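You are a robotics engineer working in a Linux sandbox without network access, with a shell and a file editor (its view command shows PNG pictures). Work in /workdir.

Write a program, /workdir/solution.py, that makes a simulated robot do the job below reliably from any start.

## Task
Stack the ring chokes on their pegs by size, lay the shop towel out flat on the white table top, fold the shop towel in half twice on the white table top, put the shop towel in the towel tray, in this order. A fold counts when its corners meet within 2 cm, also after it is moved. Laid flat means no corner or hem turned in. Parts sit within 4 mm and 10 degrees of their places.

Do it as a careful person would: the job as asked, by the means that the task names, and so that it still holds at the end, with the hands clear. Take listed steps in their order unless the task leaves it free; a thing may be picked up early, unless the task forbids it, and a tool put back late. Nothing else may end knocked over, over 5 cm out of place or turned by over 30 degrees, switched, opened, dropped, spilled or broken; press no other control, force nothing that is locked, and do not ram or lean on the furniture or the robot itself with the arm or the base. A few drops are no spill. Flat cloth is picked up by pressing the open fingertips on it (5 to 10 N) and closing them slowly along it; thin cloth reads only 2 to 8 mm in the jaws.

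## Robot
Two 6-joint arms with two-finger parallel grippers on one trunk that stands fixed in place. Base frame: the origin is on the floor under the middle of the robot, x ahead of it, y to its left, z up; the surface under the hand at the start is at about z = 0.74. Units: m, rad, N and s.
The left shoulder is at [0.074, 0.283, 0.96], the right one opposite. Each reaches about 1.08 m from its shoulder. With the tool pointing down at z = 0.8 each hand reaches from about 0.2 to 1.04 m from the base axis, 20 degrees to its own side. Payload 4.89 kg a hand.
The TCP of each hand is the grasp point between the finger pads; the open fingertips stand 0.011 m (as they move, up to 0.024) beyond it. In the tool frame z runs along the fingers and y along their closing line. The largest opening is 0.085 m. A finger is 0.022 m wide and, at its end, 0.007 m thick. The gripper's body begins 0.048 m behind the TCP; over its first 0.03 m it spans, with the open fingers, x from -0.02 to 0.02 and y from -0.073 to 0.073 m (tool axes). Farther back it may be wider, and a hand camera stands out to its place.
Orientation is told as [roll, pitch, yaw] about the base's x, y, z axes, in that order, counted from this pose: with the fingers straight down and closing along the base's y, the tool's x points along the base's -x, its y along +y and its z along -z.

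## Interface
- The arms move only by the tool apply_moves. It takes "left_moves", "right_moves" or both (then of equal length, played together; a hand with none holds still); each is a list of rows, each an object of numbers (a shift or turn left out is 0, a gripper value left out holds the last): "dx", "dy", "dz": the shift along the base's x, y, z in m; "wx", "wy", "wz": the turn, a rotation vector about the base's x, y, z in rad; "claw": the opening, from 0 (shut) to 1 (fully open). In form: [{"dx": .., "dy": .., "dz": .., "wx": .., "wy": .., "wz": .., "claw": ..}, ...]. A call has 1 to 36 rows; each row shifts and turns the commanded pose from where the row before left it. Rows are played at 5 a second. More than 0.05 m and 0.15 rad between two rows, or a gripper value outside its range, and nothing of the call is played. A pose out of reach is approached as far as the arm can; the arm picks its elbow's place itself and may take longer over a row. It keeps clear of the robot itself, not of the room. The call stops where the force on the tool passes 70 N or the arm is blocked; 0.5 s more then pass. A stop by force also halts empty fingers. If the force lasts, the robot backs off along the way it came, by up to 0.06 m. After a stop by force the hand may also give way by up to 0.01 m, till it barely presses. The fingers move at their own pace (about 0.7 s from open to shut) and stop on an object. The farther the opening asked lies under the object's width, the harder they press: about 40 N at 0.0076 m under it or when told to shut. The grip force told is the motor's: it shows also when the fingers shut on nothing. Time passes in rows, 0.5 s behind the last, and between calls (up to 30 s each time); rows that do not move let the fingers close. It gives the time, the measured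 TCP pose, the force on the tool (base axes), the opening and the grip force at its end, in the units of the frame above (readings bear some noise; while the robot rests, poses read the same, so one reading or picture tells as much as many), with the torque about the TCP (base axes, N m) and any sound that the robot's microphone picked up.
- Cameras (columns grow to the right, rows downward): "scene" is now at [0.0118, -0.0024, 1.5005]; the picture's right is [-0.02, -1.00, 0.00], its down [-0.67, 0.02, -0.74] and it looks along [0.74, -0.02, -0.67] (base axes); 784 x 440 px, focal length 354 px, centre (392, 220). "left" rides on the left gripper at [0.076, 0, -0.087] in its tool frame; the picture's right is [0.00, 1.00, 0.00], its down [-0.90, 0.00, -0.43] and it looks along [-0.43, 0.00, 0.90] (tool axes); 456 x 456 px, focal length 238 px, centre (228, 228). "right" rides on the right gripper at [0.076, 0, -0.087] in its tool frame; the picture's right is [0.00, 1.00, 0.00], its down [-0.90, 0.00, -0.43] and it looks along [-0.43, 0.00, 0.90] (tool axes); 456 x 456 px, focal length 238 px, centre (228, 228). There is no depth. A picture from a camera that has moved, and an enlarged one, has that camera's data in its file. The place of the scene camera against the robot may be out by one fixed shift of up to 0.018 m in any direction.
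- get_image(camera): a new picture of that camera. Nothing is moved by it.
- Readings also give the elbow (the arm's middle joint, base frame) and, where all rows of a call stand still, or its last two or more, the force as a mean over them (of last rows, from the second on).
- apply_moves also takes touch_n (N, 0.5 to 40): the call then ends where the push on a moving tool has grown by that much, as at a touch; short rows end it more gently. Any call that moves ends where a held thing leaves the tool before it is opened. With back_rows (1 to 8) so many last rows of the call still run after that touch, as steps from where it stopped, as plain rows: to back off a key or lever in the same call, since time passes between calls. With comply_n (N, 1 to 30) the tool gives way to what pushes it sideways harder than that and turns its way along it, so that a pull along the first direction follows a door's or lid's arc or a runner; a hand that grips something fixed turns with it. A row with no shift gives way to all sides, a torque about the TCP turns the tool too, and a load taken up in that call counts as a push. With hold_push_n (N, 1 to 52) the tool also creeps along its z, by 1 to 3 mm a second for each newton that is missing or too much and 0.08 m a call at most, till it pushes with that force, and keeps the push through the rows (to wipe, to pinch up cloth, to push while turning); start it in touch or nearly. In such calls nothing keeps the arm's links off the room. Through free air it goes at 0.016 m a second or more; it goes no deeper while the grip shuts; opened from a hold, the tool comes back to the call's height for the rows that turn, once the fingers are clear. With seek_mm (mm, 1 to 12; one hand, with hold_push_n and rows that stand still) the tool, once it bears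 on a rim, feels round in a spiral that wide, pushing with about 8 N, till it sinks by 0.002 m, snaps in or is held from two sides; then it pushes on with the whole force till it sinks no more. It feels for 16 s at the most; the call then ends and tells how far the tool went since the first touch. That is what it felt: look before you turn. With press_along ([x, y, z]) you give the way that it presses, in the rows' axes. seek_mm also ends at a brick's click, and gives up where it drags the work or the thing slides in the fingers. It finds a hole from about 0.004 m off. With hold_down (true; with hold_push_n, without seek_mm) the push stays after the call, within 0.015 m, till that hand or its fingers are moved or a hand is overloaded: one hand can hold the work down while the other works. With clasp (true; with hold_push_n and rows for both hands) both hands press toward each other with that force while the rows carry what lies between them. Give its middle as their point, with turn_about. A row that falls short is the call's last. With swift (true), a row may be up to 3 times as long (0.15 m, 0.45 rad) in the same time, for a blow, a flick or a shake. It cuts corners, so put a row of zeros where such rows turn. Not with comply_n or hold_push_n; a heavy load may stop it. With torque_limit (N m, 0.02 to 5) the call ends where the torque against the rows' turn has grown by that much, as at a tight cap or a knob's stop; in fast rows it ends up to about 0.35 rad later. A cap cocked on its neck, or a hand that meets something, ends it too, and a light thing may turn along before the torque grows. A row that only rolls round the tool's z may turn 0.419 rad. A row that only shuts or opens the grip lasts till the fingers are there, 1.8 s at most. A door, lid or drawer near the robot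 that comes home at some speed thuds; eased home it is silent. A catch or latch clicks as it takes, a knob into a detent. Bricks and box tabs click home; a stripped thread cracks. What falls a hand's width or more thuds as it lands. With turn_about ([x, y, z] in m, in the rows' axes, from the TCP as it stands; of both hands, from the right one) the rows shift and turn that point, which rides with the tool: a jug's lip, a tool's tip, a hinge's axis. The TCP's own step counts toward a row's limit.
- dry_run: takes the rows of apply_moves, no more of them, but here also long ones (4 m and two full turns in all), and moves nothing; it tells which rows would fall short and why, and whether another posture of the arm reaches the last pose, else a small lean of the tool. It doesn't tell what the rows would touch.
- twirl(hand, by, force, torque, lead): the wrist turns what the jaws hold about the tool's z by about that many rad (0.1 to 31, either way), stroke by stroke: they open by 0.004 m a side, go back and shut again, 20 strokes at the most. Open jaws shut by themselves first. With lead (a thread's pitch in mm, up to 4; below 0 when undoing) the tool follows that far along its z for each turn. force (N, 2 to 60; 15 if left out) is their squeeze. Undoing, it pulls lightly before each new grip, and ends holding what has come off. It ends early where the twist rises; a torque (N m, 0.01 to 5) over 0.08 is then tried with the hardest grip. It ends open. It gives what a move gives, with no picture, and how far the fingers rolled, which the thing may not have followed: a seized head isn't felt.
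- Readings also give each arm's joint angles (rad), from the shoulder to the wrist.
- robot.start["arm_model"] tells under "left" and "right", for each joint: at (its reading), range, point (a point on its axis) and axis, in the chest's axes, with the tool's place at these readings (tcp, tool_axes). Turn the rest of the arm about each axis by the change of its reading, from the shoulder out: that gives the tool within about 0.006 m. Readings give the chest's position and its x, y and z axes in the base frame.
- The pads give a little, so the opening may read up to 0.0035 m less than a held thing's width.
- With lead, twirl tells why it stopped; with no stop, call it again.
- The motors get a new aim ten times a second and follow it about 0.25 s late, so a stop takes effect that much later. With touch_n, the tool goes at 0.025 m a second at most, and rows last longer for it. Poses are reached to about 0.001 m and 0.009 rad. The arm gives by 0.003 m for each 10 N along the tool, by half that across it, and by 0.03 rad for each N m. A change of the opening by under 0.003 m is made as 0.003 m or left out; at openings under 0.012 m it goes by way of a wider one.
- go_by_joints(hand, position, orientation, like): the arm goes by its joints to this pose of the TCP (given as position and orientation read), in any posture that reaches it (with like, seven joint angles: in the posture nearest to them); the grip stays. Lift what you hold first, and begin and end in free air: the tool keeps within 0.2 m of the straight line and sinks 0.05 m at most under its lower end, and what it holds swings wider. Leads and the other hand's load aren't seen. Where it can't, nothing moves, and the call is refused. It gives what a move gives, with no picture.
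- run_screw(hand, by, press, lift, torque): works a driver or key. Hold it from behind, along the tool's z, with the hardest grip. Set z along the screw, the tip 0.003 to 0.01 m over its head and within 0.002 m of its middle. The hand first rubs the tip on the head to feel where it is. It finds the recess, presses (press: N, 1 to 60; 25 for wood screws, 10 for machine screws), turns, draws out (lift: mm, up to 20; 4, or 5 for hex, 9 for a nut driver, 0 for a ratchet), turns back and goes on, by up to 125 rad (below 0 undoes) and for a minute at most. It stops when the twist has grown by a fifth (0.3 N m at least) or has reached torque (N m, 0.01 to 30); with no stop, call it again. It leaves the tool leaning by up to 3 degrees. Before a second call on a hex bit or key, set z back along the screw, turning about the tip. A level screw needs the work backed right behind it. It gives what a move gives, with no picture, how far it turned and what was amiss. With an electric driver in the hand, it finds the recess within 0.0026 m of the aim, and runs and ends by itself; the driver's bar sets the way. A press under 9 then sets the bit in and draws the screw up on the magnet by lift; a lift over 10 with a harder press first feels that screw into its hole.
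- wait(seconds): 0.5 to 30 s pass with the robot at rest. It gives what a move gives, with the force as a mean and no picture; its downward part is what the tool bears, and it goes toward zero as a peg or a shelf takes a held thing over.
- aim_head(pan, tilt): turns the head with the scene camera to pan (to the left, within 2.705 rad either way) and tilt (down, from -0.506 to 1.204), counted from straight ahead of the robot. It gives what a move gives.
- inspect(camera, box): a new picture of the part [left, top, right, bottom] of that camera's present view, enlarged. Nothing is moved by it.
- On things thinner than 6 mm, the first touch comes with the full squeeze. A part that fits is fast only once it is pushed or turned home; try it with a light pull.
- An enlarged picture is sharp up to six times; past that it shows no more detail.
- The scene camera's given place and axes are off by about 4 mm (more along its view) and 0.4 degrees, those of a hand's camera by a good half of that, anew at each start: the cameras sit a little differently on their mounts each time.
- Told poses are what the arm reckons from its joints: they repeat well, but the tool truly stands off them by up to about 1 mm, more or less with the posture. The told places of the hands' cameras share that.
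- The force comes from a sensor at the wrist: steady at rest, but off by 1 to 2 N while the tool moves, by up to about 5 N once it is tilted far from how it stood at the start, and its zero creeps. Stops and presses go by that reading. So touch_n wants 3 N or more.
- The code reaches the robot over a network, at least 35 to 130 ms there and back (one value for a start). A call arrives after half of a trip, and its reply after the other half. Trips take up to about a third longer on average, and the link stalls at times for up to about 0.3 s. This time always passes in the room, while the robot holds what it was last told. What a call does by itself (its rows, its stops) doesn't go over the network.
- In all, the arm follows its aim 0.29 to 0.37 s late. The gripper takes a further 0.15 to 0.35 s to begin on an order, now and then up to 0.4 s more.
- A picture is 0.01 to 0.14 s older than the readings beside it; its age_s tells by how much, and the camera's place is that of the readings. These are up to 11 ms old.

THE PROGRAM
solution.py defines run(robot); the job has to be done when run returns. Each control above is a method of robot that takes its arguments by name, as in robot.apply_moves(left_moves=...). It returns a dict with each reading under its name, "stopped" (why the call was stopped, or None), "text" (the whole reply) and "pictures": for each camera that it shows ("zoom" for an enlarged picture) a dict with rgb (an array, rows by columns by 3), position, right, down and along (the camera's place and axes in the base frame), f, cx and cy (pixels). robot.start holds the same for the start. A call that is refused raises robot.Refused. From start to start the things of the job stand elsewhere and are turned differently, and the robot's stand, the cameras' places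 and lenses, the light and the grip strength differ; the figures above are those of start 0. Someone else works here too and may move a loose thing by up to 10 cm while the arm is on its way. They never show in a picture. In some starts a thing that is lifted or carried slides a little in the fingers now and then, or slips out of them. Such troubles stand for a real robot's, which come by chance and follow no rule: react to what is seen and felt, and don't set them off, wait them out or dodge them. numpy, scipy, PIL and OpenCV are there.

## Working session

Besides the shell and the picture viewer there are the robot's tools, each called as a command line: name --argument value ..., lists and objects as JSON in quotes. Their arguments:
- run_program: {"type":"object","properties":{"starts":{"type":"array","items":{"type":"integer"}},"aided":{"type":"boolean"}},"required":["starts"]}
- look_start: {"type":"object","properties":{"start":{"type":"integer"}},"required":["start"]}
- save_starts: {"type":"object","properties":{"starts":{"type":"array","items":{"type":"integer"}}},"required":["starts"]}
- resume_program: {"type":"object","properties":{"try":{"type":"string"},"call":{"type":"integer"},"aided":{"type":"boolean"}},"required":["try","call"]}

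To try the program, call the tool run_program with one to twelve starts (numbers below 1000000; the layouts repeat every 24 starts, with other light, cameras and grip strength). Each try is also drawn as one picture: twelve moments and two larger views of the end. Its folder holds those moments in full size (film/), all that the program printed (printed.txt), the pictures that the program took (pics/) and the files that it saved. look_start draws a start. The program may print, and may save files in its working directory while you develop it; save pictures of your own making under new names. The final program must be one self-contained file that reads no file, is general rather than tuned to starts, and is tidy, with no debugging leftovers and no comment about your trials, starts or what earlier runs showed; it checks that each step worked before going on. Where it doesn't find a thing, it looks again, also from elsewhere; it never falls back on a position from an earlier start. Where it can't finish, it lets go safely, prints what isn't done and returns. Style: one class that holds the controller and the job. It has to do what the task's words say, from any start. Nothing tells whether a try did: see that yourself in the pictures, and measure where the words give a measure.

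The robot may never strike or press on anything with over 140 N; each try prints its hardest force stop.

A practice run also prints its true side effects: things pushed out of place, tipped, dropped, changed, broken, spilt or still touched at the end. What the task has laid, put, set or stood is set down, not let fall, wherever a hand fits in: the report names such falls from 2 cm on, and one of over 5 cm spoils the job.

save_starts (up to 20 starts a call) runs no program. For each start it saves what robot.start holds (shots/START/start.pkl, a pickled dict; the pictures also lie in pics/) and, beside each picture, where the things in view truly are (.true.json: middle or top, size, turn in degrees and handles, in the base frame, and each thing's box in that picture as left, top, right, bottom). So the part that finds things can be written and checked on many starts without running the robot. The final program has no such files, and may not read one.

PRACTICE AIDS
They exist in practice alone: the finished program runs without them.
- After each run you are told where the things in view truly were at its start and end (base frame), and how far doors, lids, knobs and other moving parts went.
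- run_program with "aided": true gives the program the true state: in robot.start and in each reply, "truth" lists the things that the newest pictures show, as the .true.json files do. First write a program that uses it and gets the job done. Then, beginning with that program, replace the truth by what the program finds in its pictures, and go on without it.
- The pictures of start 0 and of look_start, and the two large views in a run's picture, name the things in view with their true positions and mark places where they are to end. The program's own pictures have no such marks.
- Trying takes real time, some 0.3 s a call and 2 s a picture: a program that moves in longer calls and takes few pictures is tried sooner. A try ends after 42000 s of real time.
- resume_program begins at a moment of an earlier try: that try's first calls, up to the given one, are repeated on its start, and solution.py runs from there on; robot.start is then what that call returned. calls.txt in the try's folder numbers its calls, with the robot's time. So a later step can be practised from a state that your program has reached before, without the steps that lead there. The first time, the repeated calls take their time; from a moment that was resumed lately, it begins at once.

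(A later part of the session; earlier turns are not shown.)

```bash
cd /workdir && cat dev/p_head.py dev/p_towel.py
```

```text
"""Stack the ring chokes on their pegs, lay the shop towel flat, fold it twice, put it in the tray.

A pose is (x, y, z, yaw, lean_x, lean_y): the TCP, the turn about the vertical, and the lean of
the fingers away from straight down, as a horizontal vector whose length is the angle.
Pictures are read by colour relative to the white table top, which cancels shadows and casts.
"""
from types import SimpleNamespace

import cv2
import numpy as np
from scipy import ndimage, optimize
from scipy.spatial.transform import Rotation

HANDS = ("left", "right")
ROW_KEYS = ("dx", "dy", "dz", "wx", "wy", "wz")
SIDE = {"left": 1, "right": -1}
PARK = {"left": (0.50, 0.42, 1.02), "right": (0.46, -0.55, 1.02)}
DOWN = [0, 0, -1]
AHEAD = np.array([1.0, 0.0])
FULL_OPENING = 0.085
TIP = 0.024                                    # shut fingertips beyond the TCP
FINGER = 0.007                                 # a fingertip's thickness
PAD_GIVE = 0.0013                              # how far the hand goes on before a light touch is felt
TABLE_HEIGHT = 0.74                            # first guess; it is measured by touch
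BOARD_THICKNESS = 0.018
CHOKE_NAMES = ("small", "medium", "large")
CHOKE_RADIUS = (0.0173, 0.0222, 0.0274)
CHOKE_HEIGHT = (0.013, 0.016, 0.018)
TOWEL_LENGTH, TOWEL_WIDTH = 0.459, 0.351
LAYER = 0.002                                  # the cloth's thickness as it lies
TRAY_HEIGHT = 0.035
# Where the left hand looks at the chokes from: (shift from their middle, height, yaw).
CALIBRATION_VIEWS = (((0, 0.12), 0.18, -1.5), ((0, -0.2), 0.24, -1.5), ((-0.1, -0.22), 0.24, 0), ((-0.06, 0.2), 0.2, 0),
                     ((0, 0.12), 0.18, 1.5), ((0, -0.15), 0.24, 1.5), ((0, 0), 0.12, 1.5))
# By the number of layers: how far a hem is slid past the table's edge, and what it reads in the jaws.
OVERHANG = {1: 0.020, 2: 0.023, 4: 0.026}
HEM_READING = {1: (0.0003, 0.0028), 2: (0.0018, 0.0045), 4: (0.0028, 0.009)}
BITE = 0.018                                   # cloth between the pads
HOVER = 0.021                                  # the fingertips' height as they let go of a hem
SPRING = 0.005                                 # how far the cloth then springs on as it straightens
TRAY_LEAN = (0.7, 0.7)
TRAY_PULL = 0.03
MARGIN = 0.020                                 # along a hem, from the corner to the pads' middle
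HEM_LEAN = 0.95
HEM_OPENING = 0.05
# Trailing hanging cloth onto a surface: (part of the way, part of the height).
TRAIL = ((0.015, 1.01), (0.14, 0.93), (0.26, 0.85), (0.57, 0.56), (0.86, 0.2), (0.965, 0.045), (1, 0))
# Carrying a hem over a fold: (part of the way, height over the fold's radius, lean). It comes down
# early and ends with a pull, for slack cloth would land wherever its slack takes it.
ARCH = ((0.01, 0.03, 0.9), (0.23, 0.51, 0.45), (0.445, 0.865, 0), (0.585, 0.735, 0), (0.725, 0.49, 0),
        (0.865, 0.185, 0), (0.93, 0, 0), (0.965, 0, 0), (1, 0, 0))


def unit(v):
    return np.asarray(v, float) / np.linalg.norm(v)


def heading(angle):
    return np.array([np.cos(angle), np.sin(angle)])


def bearing(v):
    return np.arctan2(v[1], v[0])


def left_of(v):
    return np.array([-v[1], v[0]])


def turned(v, angle):
    return np.cos(angle) * np.asarray(v) + np.sin(angle) * left_of(v)


def gap(a, b):
    return float(np.linalg.norm(np.subtract(a, b)))


def nearest(points, point):
    return points[np.linalg.norm(points - point, axis=1).argmin()]


def disc(radius):
    size = 2 * int(round(radius)) + 1
    return cv2.getStructuringElement(cv2.MORPH_ELLIPSE, (size, size))


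def morph(mask, operation, radius):
    return cv2.morphologyEx(mask.astype(np.uint8), operation, disc(radius)) > 0


def blobs(mask, least=1):
    """The connected parts of a mask with at least so many cells, largest first."""
    labels, _ = ndimage.label(mask)
    sizes = np.bincount(labels.ravel())[1:]
    return [labels == i + 1 for i in np.argsort(-sizes) if sizes[i] >= least]


def turn_of(pose):
    return Rotation.from_rotvec([pose[5], -pose[4], 0]) * Rotation.from_rotvec([0, 0, pose[3]])


def finger_axis(pose):
    return turn_of(pose).apply([0, 0, -1])


def tip_length(opening):
    """How far the fingertips stand beyond the TCP at an opening."""
    return TIP - 0.057 + np.sqrt(0.057 ** 2 - (opening / 2 - 0.0065) ** 2)


def pose_at(point, yaw, lean=(0, 0), beyond=TIP):
    """The pose that puts the spot `beyond` the TCP at a point."""
    pose = np.r_[point, yaw, lean].astype(float)
    pose[:3] -= beyond * finger_axis(pose)
    return pose


def project(pic, points):
    local = (np.asarray(points) - pic.position) @ pic.axes.T
    return pic.centre + pic.f * local[..., :2] / np.maximum(local[..., 2:], 1e-3)


def rays(pic, pixels):
    local = (np.asarray(pixels, float) - pic.centre) / pic.f
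    return local @ pic.axes[:2] + pic.axes[2]


def on_level(pic, pixels, z):
    """Where the rays through some pixels meet the height z."""
    ray = rays(pic, pixels)
    return pic.position + ray * (z - pic.position[2]) / np.minimum(ray[..., 2:], -1e-3)


def read(image, pixels):
    """An image's values at a 2-D array of pixels; NaN outside of it."""
    return cv2.remap(image.astype(np.float32), (pixels - 0.5).astype(np.float32), None,
                     cv2.INTER_LINEAR, borderValue=(np.nan,) * 4)


def top_view(pic, middle, half, z, cell):
    """A picture's colours redrawn on a level grid, whose first index runs along x."""
    counts = np.round(np.broadcast_to(half, 2) / cell).astype(int)
    steps = [np.arange(-n, n + 1) * cell for n in counts]
    xy = np.stack(np.meshgrid(*steps, indexing="ij"), -1) + np.asarray(middle)[:2]
    colours = read(pic.colours, project(pic, np.dstack([xy, np.full(xy.shape[:2], z)])))
    return SimpleNamespace(xy=xy, cell=cell, colours=colours)


def cell_values(view, grid, points):
    """The values of a top view's grid at some points."""
    index = (np.asarray(points)[..., :2] - view.xy[0, 0]) / view.cell
    return ndimage.map_coordinates(grid.astype(float), np.moveaxis(np.atleast_2d(index), -1, 0),
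                                   order=1, mode="nearest")


def is_table(colours, tolerance=0.06):
    return (np.hypot(colours[..., 0], colours[..., 1]) < tolerance) & (colours[..., 2] > -0.95)


def is_copper(colours):
    return (colours[..., 0] > 0.33) & (colours[..., 1] > 0.22)


def is_wood(colours):
    red, yellow = colours[..., 0], colours[..., 1]
    return (yellow > 0.14) & (red > 0.3 * yellow) & (red < 1.05 * yellow) & (red < 0.33)


def is_red(colours):
    return (colours[..., 0] > 0.33) & (colours[..., 1] < 0.3 * colours[..., 0])


def is_blue(colours):
    return (colours[..., 0] < -0.11) & (colours[..., 1] < -0.11)


def cloth_mask(view):
    """The cells of a top view that show the towel: red squares, pale stripes and a pale hem."""
    red, yellow = view.colours[..., 0], view.colours[..., 1]
    squares = morph(is_red(view.colours), cv2.MORPH_OPEN, 0.002 / view.cell)
    parts = blobs(morph(squares, cv2.MORPH_CLOSE, 0.009 / view.cell), 0.004 / view.cell ** 2)
    if not parts:
        return squares & False
    tinted = (red > 0.07) & (yellow < 0.07) & morph(parts[0], cv2.MORPH_DILATE, 0.012 / view.cell)
    cloth = morph(morph(parts[0] | tinted, cv2.MORPH_CLOSE, 0.002 / view.cell), cv2.MORPH_OPEN, 0.002 / view.cell)
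    return ndimage.binary_fill_holes(blobs(cloth)[0])


def outline_of(view, mask):
    """A mask's outline, anticlockwise, as points one millimetre apart."""
    contour = max(cv2.findContours(mask.astype(np.uint8), cv2.RETR_EXTERNAL, cv2.CHAIN_APPROX_NONE)[0], key=len)
    points = ndimage.gaussian_filter1d(view.xy[contour[:, 0, 1], contour[:, 0, 0]], 1, axis=0, mode="wrap")
    if cv2.contourArea(points.astype(np.float32), oriented=True) < 0:
        points = points[::-1]
    points = np.vstack([points, points[0]])
    run = np.r_[0, np.cumsum(np.linalg.norm(np.diff(points, axis=0), axis=1))]
    return np.transpose([np.interp(np.arange(0, run[-1], 0.001), run, part) for part in points.T])


def stretch(outline, index, first, last):
    """The part of an outline from `first` to `last` metres past one of its points."""
    return outline.take(index + np.linspace(first * 1000, last * 1000, 20).round().astype(int), axis=0, mode="wrap")


def direction(points):
    """The way that a run of points takes."""
    way = np.linalg.svd(points - points.mean(axis=0))[2][0]
    return way * np.sign(way @ (points[-1] - points[0]))


def missing_tip(outline, index):
    """How far a corner falls short of where its two sides would meet."""
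    sides = [stretch(outline, index, 0.025 * way, 0.085 * way) for way in (-1, 1)]
    normals = np.array([left_of(direction(side)) for side in sides])
    if abs(np.linalg.det(normals)) < 0.7:
        return np.inf
    tip = np.linalg.solve(normals, [normal @ side.mean(axis=0) for normal, side in zip(normals, sides)])
    inside = cv2.pointPolygonTest(outline.astype(np.float32), tuple(map(float, tip)), True)
    return max(0.0, -inside)



    # ---------------------------------------------------------------- seeing the towel

    @staticmethod
    def towel_in(view):
        """The towel in a top view, with its corners: near left, near right, far right, far left."""
        mask = cloth_mask(view)
        if not mask.any():
            return None
        outline = outline_of(view, mask)
        box = cv2.boxPoints(cv2.minAreaRect(outline.astype(np.float32)))
        angle = (bearing(box[1] - box[0]) + np.pi / 4) % (np.pi / 2) - np.pi / 4
        indices = [int((outline @ heading(angle + np.pi * (3 + 2 * k) / 4)).argmax()) for k in range(4)]
        corners = outline[indices]
        return SimpleNamespace(view=view, mask=mask, outline=outline, indices=indices, corners=corners,
                               sides=np.linalg.norm(np.roll(corners, -1, axis=0) - corners, axis=1),
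                               area=mask.sum() * view.cell ** 2, middle=view.xy[mask].mean(axis=0))

    def see_towel(self, layers=1):
        """Look at the towel where it last lay; look over the whole table if it isn't all there."""
        for _ in range(3):
            if self.towel_spot is not None:
                pic = self.look_around("scene", self.towel_spot, 0.31)
                towel = self.towel_in(top_view(pic, self.towel_spot, 0.31, self.table_z + LAYER * min(layers, 3), 0.001))
                if towel and np.abs(towel.outline - self.towel_spot).max() < 0.3:
                    self.towel_spot = towel.middle
                    return towel
            middle, half = self.table.mean(axis=0), np.ptp(self.table, axis=0) / 2 + 0.05
            towel = self.towel_in(top_view(self.look_around("scene", middle, half), middle, half, self.table_z, 0.002))
            self.towel_spot = (towel.outline.min(axis=0) + towel.outline.max(axis=0)) / 2 if towel else None
        raise RuntimeError("the shop towel was not found")

    @staticmethod
    def shape_errors(towel, length, width):
        """How far an outline is from a rectangle: in its sides, at its corners and along its hems."""
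        hull = cv2.convexHull(towel.outline.astype(np.float32))
        return SimpleNamespace(
            sides=towel.sides - (width, length, width, length), area=towel.area / (length * width),
            tips=np.array([missing_tip(towel.outline, index) for index in towel.indices]),
            dent=max(cv2.pointPolygonTest(hull, tuple(map(float, point)), True) for point in towel.outline[::5]))

    def lies_flat(self, towel):
        errors = self.shape_errors(towel, TOWEL_LENGTH, TOWEL_WIDTH)
        print("  shape", np.round(errors.sides * 1000), round(errors.area, 3), np.round(errors.tips * 1000), round(errors.dent * 1000), self.vs_towel(towel))  # DEV
        return (-0.014 < errors.sides.min() and errors.sides.max() < 0.025 and errors.area > 0.97
                and errors.tips.max() < 0.01 and errors.dent < 0.025)

    def lies_folded(self, towel, length, width):
        errors = self.shape_errors(towel, length, width)
        print("  folded", np.round(errors.sides * 1000), round(errors.area, 3), np.round(errors.tips * 1000), round(errors.dent * 1000), self.state([]), self.vs_towel())  # DEV
        return -0.03 < errors.sides.min() and errors.sides.max() < 0.05 and 0.9 < errors.area < 1.35

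    def see_tray(self):
        """The tray's middle, the way of its long side and its half sizes."""
        middle, half = self.table.mean(axis=0), np.ptp(self.table, axis=0) / 2
        for _ in range(2):
            pic = self.look_around("scene", middle, half)
            foot, rim = (self.table_view(pic, middle, half, self.table_z + height, 0.002) for height in (0, TRAY_HEIGHT))
            parts = blobs(morph(is_blue(foot.colours) & is_blue(rim.colours), cv2.MORPH_CLOSE, 3), 500)
            if parts:
                box = cv2.boxPoints(cv2.minAreaRect(rim.xy[np.any(parts, axis=0)].astype(np.float32))).astype(float)
                short, long = sorted((box[1] - box[0], box[2] - box[1]), key=np.linalg.norm)
                return SimpleNamespace(middle=box.mean(axis=0), along=unit(long) * np.sign(long[0]), corners=box,
                                       half=np.array([np.linalg.norm(long), np.linalg.norm(short)]) / 2)
            self.face_table()
        raise RuntimeError("the towel tray was not found")

    def see_workplace(self):
        """Find the tray and the table's near edge in front of the free room beside it."""
        self.park()
        self.tray = self.see_tray()
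        middle, half = np.array([self.table[0, 0], self.lane(0.2)]), np.array([0.03, 0.3])
        view = top_view(self.look_around("scene", middle, half), middle, half, self.table_z, 0.0005)
        yellow = np.nanmedian(view.colours[..., 1], axis=1)
        self.edge = view.xy[np.flatnonzero(yellow > yellow.max() / 2)[-1], 0, 0] + view.cell / 2

    def feel_edge(self):
        """Touch the table's edge with a lower finger, beside the tray, where no cloth hangs."""
        y = self.tray.corners[:, 1].max()
        self.travel({"right": self.hem_pose("right", (self.edge - 0.012, y), -0.01)}, opening=HEM_OPENING, height=0.06)
        if not self.move({"right": [self.shifted("right", (0.025, 0, 0))]}, step=0.002, touch_n=3):
            raise RuntimeError("the table's edge was not felt where it was seen")
        self.felt_edge = self.pose("right")[0] - self.hem_pose("right", (0, y), 0)[0] - PAD_GIVE
        print("  felt", round(self.felt_edge, 4), round(self.edge, 4), self.force("right"))  # DEV
        self.move({"right": [self.shifted("right", (-0.01, 0, 0))]}, rest=0)
        self.park()

    def lane(self, half_width):
        """Where, across the table, both hands best work on something so wide, clear of the peg board."""
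        return min(0.0, self.board.middle[1] - self.board.half[1] - half_width - 0.035)

    # ---------------------------------------------------------------- sliding cloth

    def reaching(self, hand, pose, direction=None):
        reached = self.within_reach(hand, pose, direction)
< truncated lines 317-405 >
...1000), self.vs_towel())  # DEV
            if ends[:, 0].min() < goal - 0.012 - leeway:
                self.draw_back(towel)
                continue
            if ends[:, 0].max() < goal + 0.006 + leeway:
                return towel
            inward = -left_of(unit(ends[0] - ends[1]))
            inner = self.inside(towel, 0.016)
            inner = inner[(inner - ends[0]) @ inward > OVERHANG[layers] + 0.014]
            spots = {hand: nearest(inner, end + 0.035 * inward) for hand, end in zip(HANDS, ends)}
            middle, lane = ends.mean(axis=0), self.lane(gap(*ends) / 2 + MARGIN)
            y = np.clip(middle[1], lane - 0.03, lane) if layers == 1 and middle[0] > self.edge else middle[1]
            xs = np.minimum(ends[:, 0], goal + leeway / 2)
            self.drag(spots, middle, [((xs.mean(), y), -bearing(inward) - (xs[0] - xs[1]) / gap(*ends))])
        raise RuntimeError("the shop towel could not be slid to the table's edge")

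    # ---------------------------------------------------------------- holding cloth

    def holds_cloth(self):
        return all(0.0003 < self.opening(hand) < 0.02 for hand in HANDS)

    def hem_pose(self, hand, spot, height):
        """The open hand, leaned to take a hem, with its lower fingertip at some height over a spot."""
        middle = np.r_[spot, self.table_z + height] + HEM_OPENING / 2 * np.array([np.cos(HEM_LEAN), 0, np.sin(HEM_LEAN)])
        return pose_at(middle, -SIDE[hand] * np.pi / 2, (HEM_LEAN, 0), tip_length(HEM_OPENING))

    def shut_from_above(self):
        """Shut the leaned jaws while the lower fingertips keep their places."""
        rows, goals = {}, {}
        for hand in HANDS:
            before = self.opening(hand)
            shift = (-before / 2 * np.array([np.cos(HEM_LEAN), 0, np.sin(HEM_LEAN)])
                     - finger_axis(self.pose(hand)) * (TIP - tip_length(before)))
            goals[hand] = [self.shifted(hand, shift)]
            rows[hand] = [dict(zip(ROW_KEYS, map(float, shift / 6)), claw=float(width / FULL_OPENING))
                          for width in np.linspace(before, 0, 7)[1:]]
        if self.play(rows):
            self.move(goals, step=0.01)
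        self.grip(HANDS, 0)

    def take_hem(self, layers, reading=None):
        """Slide the near hem over the table's edge, lift it on the lower fingers and shut the upper ones on it."""
        def poses(*marks):
            return {hand: [self.hem_pose(hand, (self.felt_edge + x, spot[1]), height) for x, height in marks]
                    for hand, spot in zip(HANDS, self.hem_spots(towel, layers))}

        thinnest, thickest = reading or HEM_READING[layers]
        for _ in range(4):
            towel = self.bring_hem_over(layers)
            self.travel({hand: path[0] for hand, path in poses((-0.04, -0.03)).items()}, opening=HEM_OPENING, height=0.06)
            if not self.move(poses((-0.005, -0.03), (-0.004, 0.005), (-0.002, 0.006)), step=0.008):
                self.shut_from_above()
                self.peek("take")  # DEV
                if all(thinnest < self.opening(hand) < thickest for hand in HANDS):
                    return towel
            self.grip(HANDS, HEM_OPENING / 2)
            self.move({hand: [self.shifted(hand, (-0.04, 0, 0.01))] for hand in HANDS}, step=0.01, rest=0)
            self.park()
            self.draw_back(self.see_towel(layers))
            thinnest, thickest = 0.9 * thinnest, 1.1 * thickest
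        raise RuntimeError("the shop towel could not be taken by its hem")

    def lead(self, paths, step=0.03, rest=1):
        """Lead the fingertips through (spot, height, lean) marks; tells whether both hands still hold the cloth."""
        poses = {}
        for hand, marks in paths.items():
            yaw = -SIDE[hand] * np.pi / 2
            poses[hand] = np.array([self.reaching(hand, pose_at(np.r_[spot, self.table_z + height], yaw, (lean, 0)), AHEAD)
                                    for spot, height, lean in marks])
            poses[hand][:, 2] += FINGER * np.sin(poses[hand][:, 4])
        if self.follow(poses, step=step, rest=rest):
            raise RuntimeError("a hand was stopped while it carried the shop towel")
        return self.holds_cloth()

    def let_go(self, way=1):
        """Open the jaws away from the robot or towards it, so that the hem tips over that way."""
        opened, clear = {}, {}
        for hand in HANDS:
            pose, tip = self.pose(hand), self.tip(hand)
            tip = tip + HEM_OPENING / 2 * np.array([way * np.cos(pose[4]), 0, np.sin(pose[4])])
            opened[hand] = [self.reaching(hand, pose_at(tip, pose[3], pose[4:]), AHEAD)]
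            clear[hand] = [self.reaching(hand, opened[hand][0] + (way * 0.005, 0, 0.05, 0, 0, 0), AHEAD)]
        self.move(opened, step=0.0025, opening=HEM_OPENING, gradually=True)
        self.follow(clear, step=0.012, opening=HEM_OPENING, rest=0)
        self.park()

    # ---------------------------------------------------------------- laying the towel flat

    def span(self):
        return gap(self.tip("left")[:2], self.tip("right")[:2])

    @staticmethod
    def abreast(marks, y, span):
        """The paths of two hands that hold a hem across the table, from (x, height, lean) marks."""
        return {hand: [((x, y + side * span / 2), height, lean) for x, height, lean in marks] for hand, side in SIDE.items()}

    def raise_hem(self, slack):
        """Lift the held hem off the table's edge and bring the fingers upright."""
        marks = [(self.edge + 0.005, 0.025, 0.8), (self.edge + 0.03, 0.08, 0)]
        return self.lead(self.abreast(marks, (self.tip("left") + self.tip("right"))[1] / 2, self.span() - slack))

    def lay_back(self):
        """Lower a hem that one hand has lost, where it was taken."""
        print("  lay back", self.state(HANDS))  # DEV
        self.lead({hand: [((self.edge + 0.035, self.tip(hand)[1]), HOVER, 0.4)] for hand in HANDS})
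        self.let_go(-1)

    def draw_taut(self):
        """Part the hands till the hem between them is just taut; tells whether both still hold it."""
        def pull():
            self.play({hand: [{}] * 3 for hand in HANDS})
            return (self.force("right") - self.force("left")) @ across / 2

        def part(distance, **options):
            self.move({hand: [self.shifted(hand, side * distance / 2 * across)] for hand, side in SIDE.items()},
                      step=0.0025, rest=0, **options)

        across = np.r_[unit((self.tip("left") - self.tip("right"))[:2]), 0]
        slack = np.clip(pull(), -1, 1)
        for _ in range(6):
            part(TOWEL_LENGTH + 0.02 - self.span(), touch_n=3)
            tension = pull() - slack
            print("  taut", round(self.span(), 4), round(tension, 1), round(slack, 1))  # DEV
            if tension > 1.2 or not self.holds_cloth() or self.span() > TOWEL_LENGTH + 0.015:
                break
        part(-np.clip(0.006 * np.log(max(tension, 1.5) / 1.5), 0, 0.02))
        return self.holds_cloth()

    def spread_towel(self):
        """Hang the towel from its two near corners and trail it onto the table, away from the robot."""
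        self.take_hem(1, reading=(0.0003, 0.02))
        if not (self.raise_hem(0.005) and self.draw_taut()):
            return self.lay_back()
        span, y = self.span(), self.lane(self.span() / 2 + MARGIN)
        drop = (TOWEL_LENGTH if span < TOWEL_WIDTH else TOWEL_WIDTH) - BITE
        start, end = self.edge - 0.05, self.edge + drop + (0.004 if span < TOWEL_WIDTH else 0.04)
        self.lead(self.abreast([(self.edge + 0.04, drop + 0.04, 0), (start, drop + 0.04, 0)], y, span), step=0.04, rest=3)
        marks = [(start + part * drop, max(height * drop + 0.012, HOVER), 0) for part, height in TRAIL]
        self.lead(self.abreast(marks + [(end, HOVER, 0)], y, span))
        self.peek("laid")  # DEV
        self.let_go()

    def lay_flat(self):
        """Spread and turn the towel till it is seen to lie flat on the top, its long sides pointing away."""
        for _ in range(14):
            towel = self.see_towel()
            across, along = towel.sides[::2].mean(), towel.sides[1::2].mean()
            drawn_out = (towel.area > 0.8 * TOWEL_LENGTH * TOWEL_WIDTH
                         and along > (TOWEL_WIDTH if across > along else TOWEL_LENGTH) - 0.02)
            if self.lies_flat(towel):
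                if towel.outline[:, 0].min() > self.edge + 0.002:
                    return
                self.draw_back(towel)
            elif drawn_out and (across > along or across < TOWEL_WIDTH - 0.015):
                self.turn_towel(towel, 1, 0.025)
            else:
                self.spread_towel()
        raise RuntimeError("the shop towel could not be spread")

    # ---------------------------------------------------------------- folding

    def fold_ends(self, towel, layers, starts):
        """Where the hands let go of the near hem, so that it lands on the far one."""
        corners, hem = towel.corners, self.hem_spots(towel, layers) + (self.felt_edge - self.edge, 0)
        if layers == 1:
            way = unit(unit(corners[3] - corners[1]) + unit(corners[2] - corners[0]))
            middle = hem.mean(axis=0) @ way + (towel.sides[1::2].mean() + TOWEL_LENGTH) / 4
        else:
            side = corners[3 - self.hem_end] - corners[self.hem_end]
            way = unit(side)
            middle = hem[self.hem_end] @ way + (np.linalg.norm(side) + TOWEL_WIDTH) / 4 + 0.001
        return starts + np.outer(2 * (middle - starts @ way) - SPRING, way)

    def fold(self, layers):
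        """Lay the near corners on the far ones, or back again if a hand loses its corner on the way."""
        towel = self.take_hem(layers)
        starts = np.array([self.tip(hand)[:2] for hand in HANDS])
        ends = self.fold_ends(towel, layers, starts)
        span = gap(*starts) + 0.004
        starts, ends = (pair.mean(axis=0) + np.outer((0.5, -0.5), span * unit(pair[0] - pair[1])) for pair in (starts, ends))
        print("  plan", np.round(np.r_[ends.ravel(), towel.corners.ravel(), self.felt_edge - self.edge] * 1000))  # DEV
        paths = {hand: [(start + part * (end - start), max(rise * gap(start, end) / 2 + 0.012, HOVER + LAYER * layers), lean)
                        for part, rise, lean in ARCH]
                 for hand, start, end in zip(HANDS, starts, ends)}
        if not self.lead(paths):
            self.lead({hand: marks[:0:-1] for hand, marks in paths.items()})
            return self.lay_back()
        self.peek("over", True)  # DEV
        self.let_go()

    def fold_once(self):
        """Fold the flat towel. It is a little skew, so one side of its upper half falls short of the lower."""
        corners = self.see_towel().corners
        self.hem_end = int(gap(*corners[::2]) > gap(*corners[1::2]))
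        self.fold(1)
        return self.lies_folded(self.see_towel(2), TOWEL_LENGTH / 2, TOWEL_WIDTH)

    def fold_again(self):
        """Turn the side that falls short to the robot and fold it across; the inner layer gains as it is folded."""
        self.turn_towel(self.see_towel(2), 3 - 2 * self.hem_end, 0.035)
        for _ in range(3):
            if not self.lies_folded(self.see_towel(2), TOWEL_WIDTH, TOWEL_LENGTH / 2):
                break
            self.fold(2)
        return self.lies_folded(self.see_towel(4), TOWEL_WIDTH / 2, TOWEL_LENGTH / 2)

    # ---------------------------------------------------------------- filling the tray

    def slide_tray(self, y):
        """Push the tray across the table, with the right hand's spread fingers, till its middle is at y."""
        for _ in range(4):
            tray = self.see_tray()
            shift = y - tray.middle[1]
            print("  tray", np.round(np.r_[tray.middle, tray.half, bearing(tray.along)] * 1000), self.vs_tray())  # DEV
            if abs(shift) < 0.015:
                return tray
            way = np.sign(shift) * left_of(tray.along)
            touch = tray.middle - way * (tray.half[1] + 0.011)
            start, end, clear = (pose_at(np.r_[spot, self.table_z + 0.018], bearing(left_of(tray.along)), beyond=tip_length(FULL_OPENING))
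                                 for spot in (touch - 0.015 * way, touch + (0, shift), touch + (0, shift) - 0.01 * way))
            self.travel({"right": start + (0, 0, 0.03, 0, 0, 0)}, opening=FULL_OPENING, height=0.07)
            self.move({"right": [start, end, clear]}, step=0.012, rest=0)
            self.park()
        raise RuntimeError("the towel tray could not be slid to its place")

    def trail_into(self, tray):
        """Take the folded towel by its open side and trail it into the tray, towards the robot."""
        packet = self.take_hem(4)
        y, span = (self.tip("left") + self.tip("right"))[1] / 2, self.span() + 0.003
        drop, far = TOWEL_WIDTH / 2 - BITE - 0.005, tray.middle[0] + tray.half[0] - 0.035
        if not (self.raise_hem(-0.003) and self.lead(self.abreast([(self.edge + 0.1, drop + 0.075, 0)], y, span), rest=0)):
            self.lead(self.abreast([(self.edge + 0.03 + drop, drop, 0)], y, span))
            return self.lay_back()
        y += tray.middle[1] - (packet.outline[:, 1].min() + packet.outline[:, 1].max()) / 2
        self.lead(self.abreast([(far, drop + 0.07, TRAY_LEAN[0])], y, span), step=0.02, rest=4)
        self.peek("hang")  # DEV
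        marks = [(far - part * drop, max(height * drop + 0.002, HOVER), np.interp(part, (0, 1), TRAY_LEAN)) for part, height in TRAIL]
        marks.append((far - drop - TRAY_PULL, HOVER, TRAY_LEAN[1]))
        self.lead(self.abreast(marks, y, span), step=0.012)
        self.peek("in", True)  # DEV
        self.let_go(-1)

    def lies_in_tray(self):
        packet, tray = self.see_towel(4), self.see_tray()
        spots = (packet.outline - tray.middle) @ np.transpose([tray.along, left_of(tray.along)])
        print("  within", np.round((np.abs(spots).max(axis=0) - tray.half) * 1000))  # DEV
        return (np.abs(spots) < tray.half + 0.015).all()

    def put_in_tray(self):
        """Both hands don't reach the tray where it stands, so it is slid near, filled and slid back."""
        self.tray = self.see_tray()
        try:
            for open_side in (2, 0, 0):
                packet = self.see_towel(4)
                if not self.lies_folded(packet, TOWEL_WIDTH / 2, TOWEL_LENGTH / 2):
                    break
                middle, turn = packet.corners.mean(axis=0), self.facing(packet, open_side)
                goal = np.array([self.edge + 0.11, self.lane(0) + 0.07])
                self.drag({"right": middle}, middle, [(middle, turn), (goal, turn)])
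                self.trail_into(self.slide_tray(goal[1] - TOWEL_LENGTH / 4 - 0.04 - self.tray.half[1]))
                if self.lies_in_tray():
                    return self.lies_folded(self.see_towel(4), TOWEL_WIDTH / 2, TOWEL_LENGTH / 2)
            return False
        finally:
            self.release()
            self.slide_tray(self.tray.middle[1])
```

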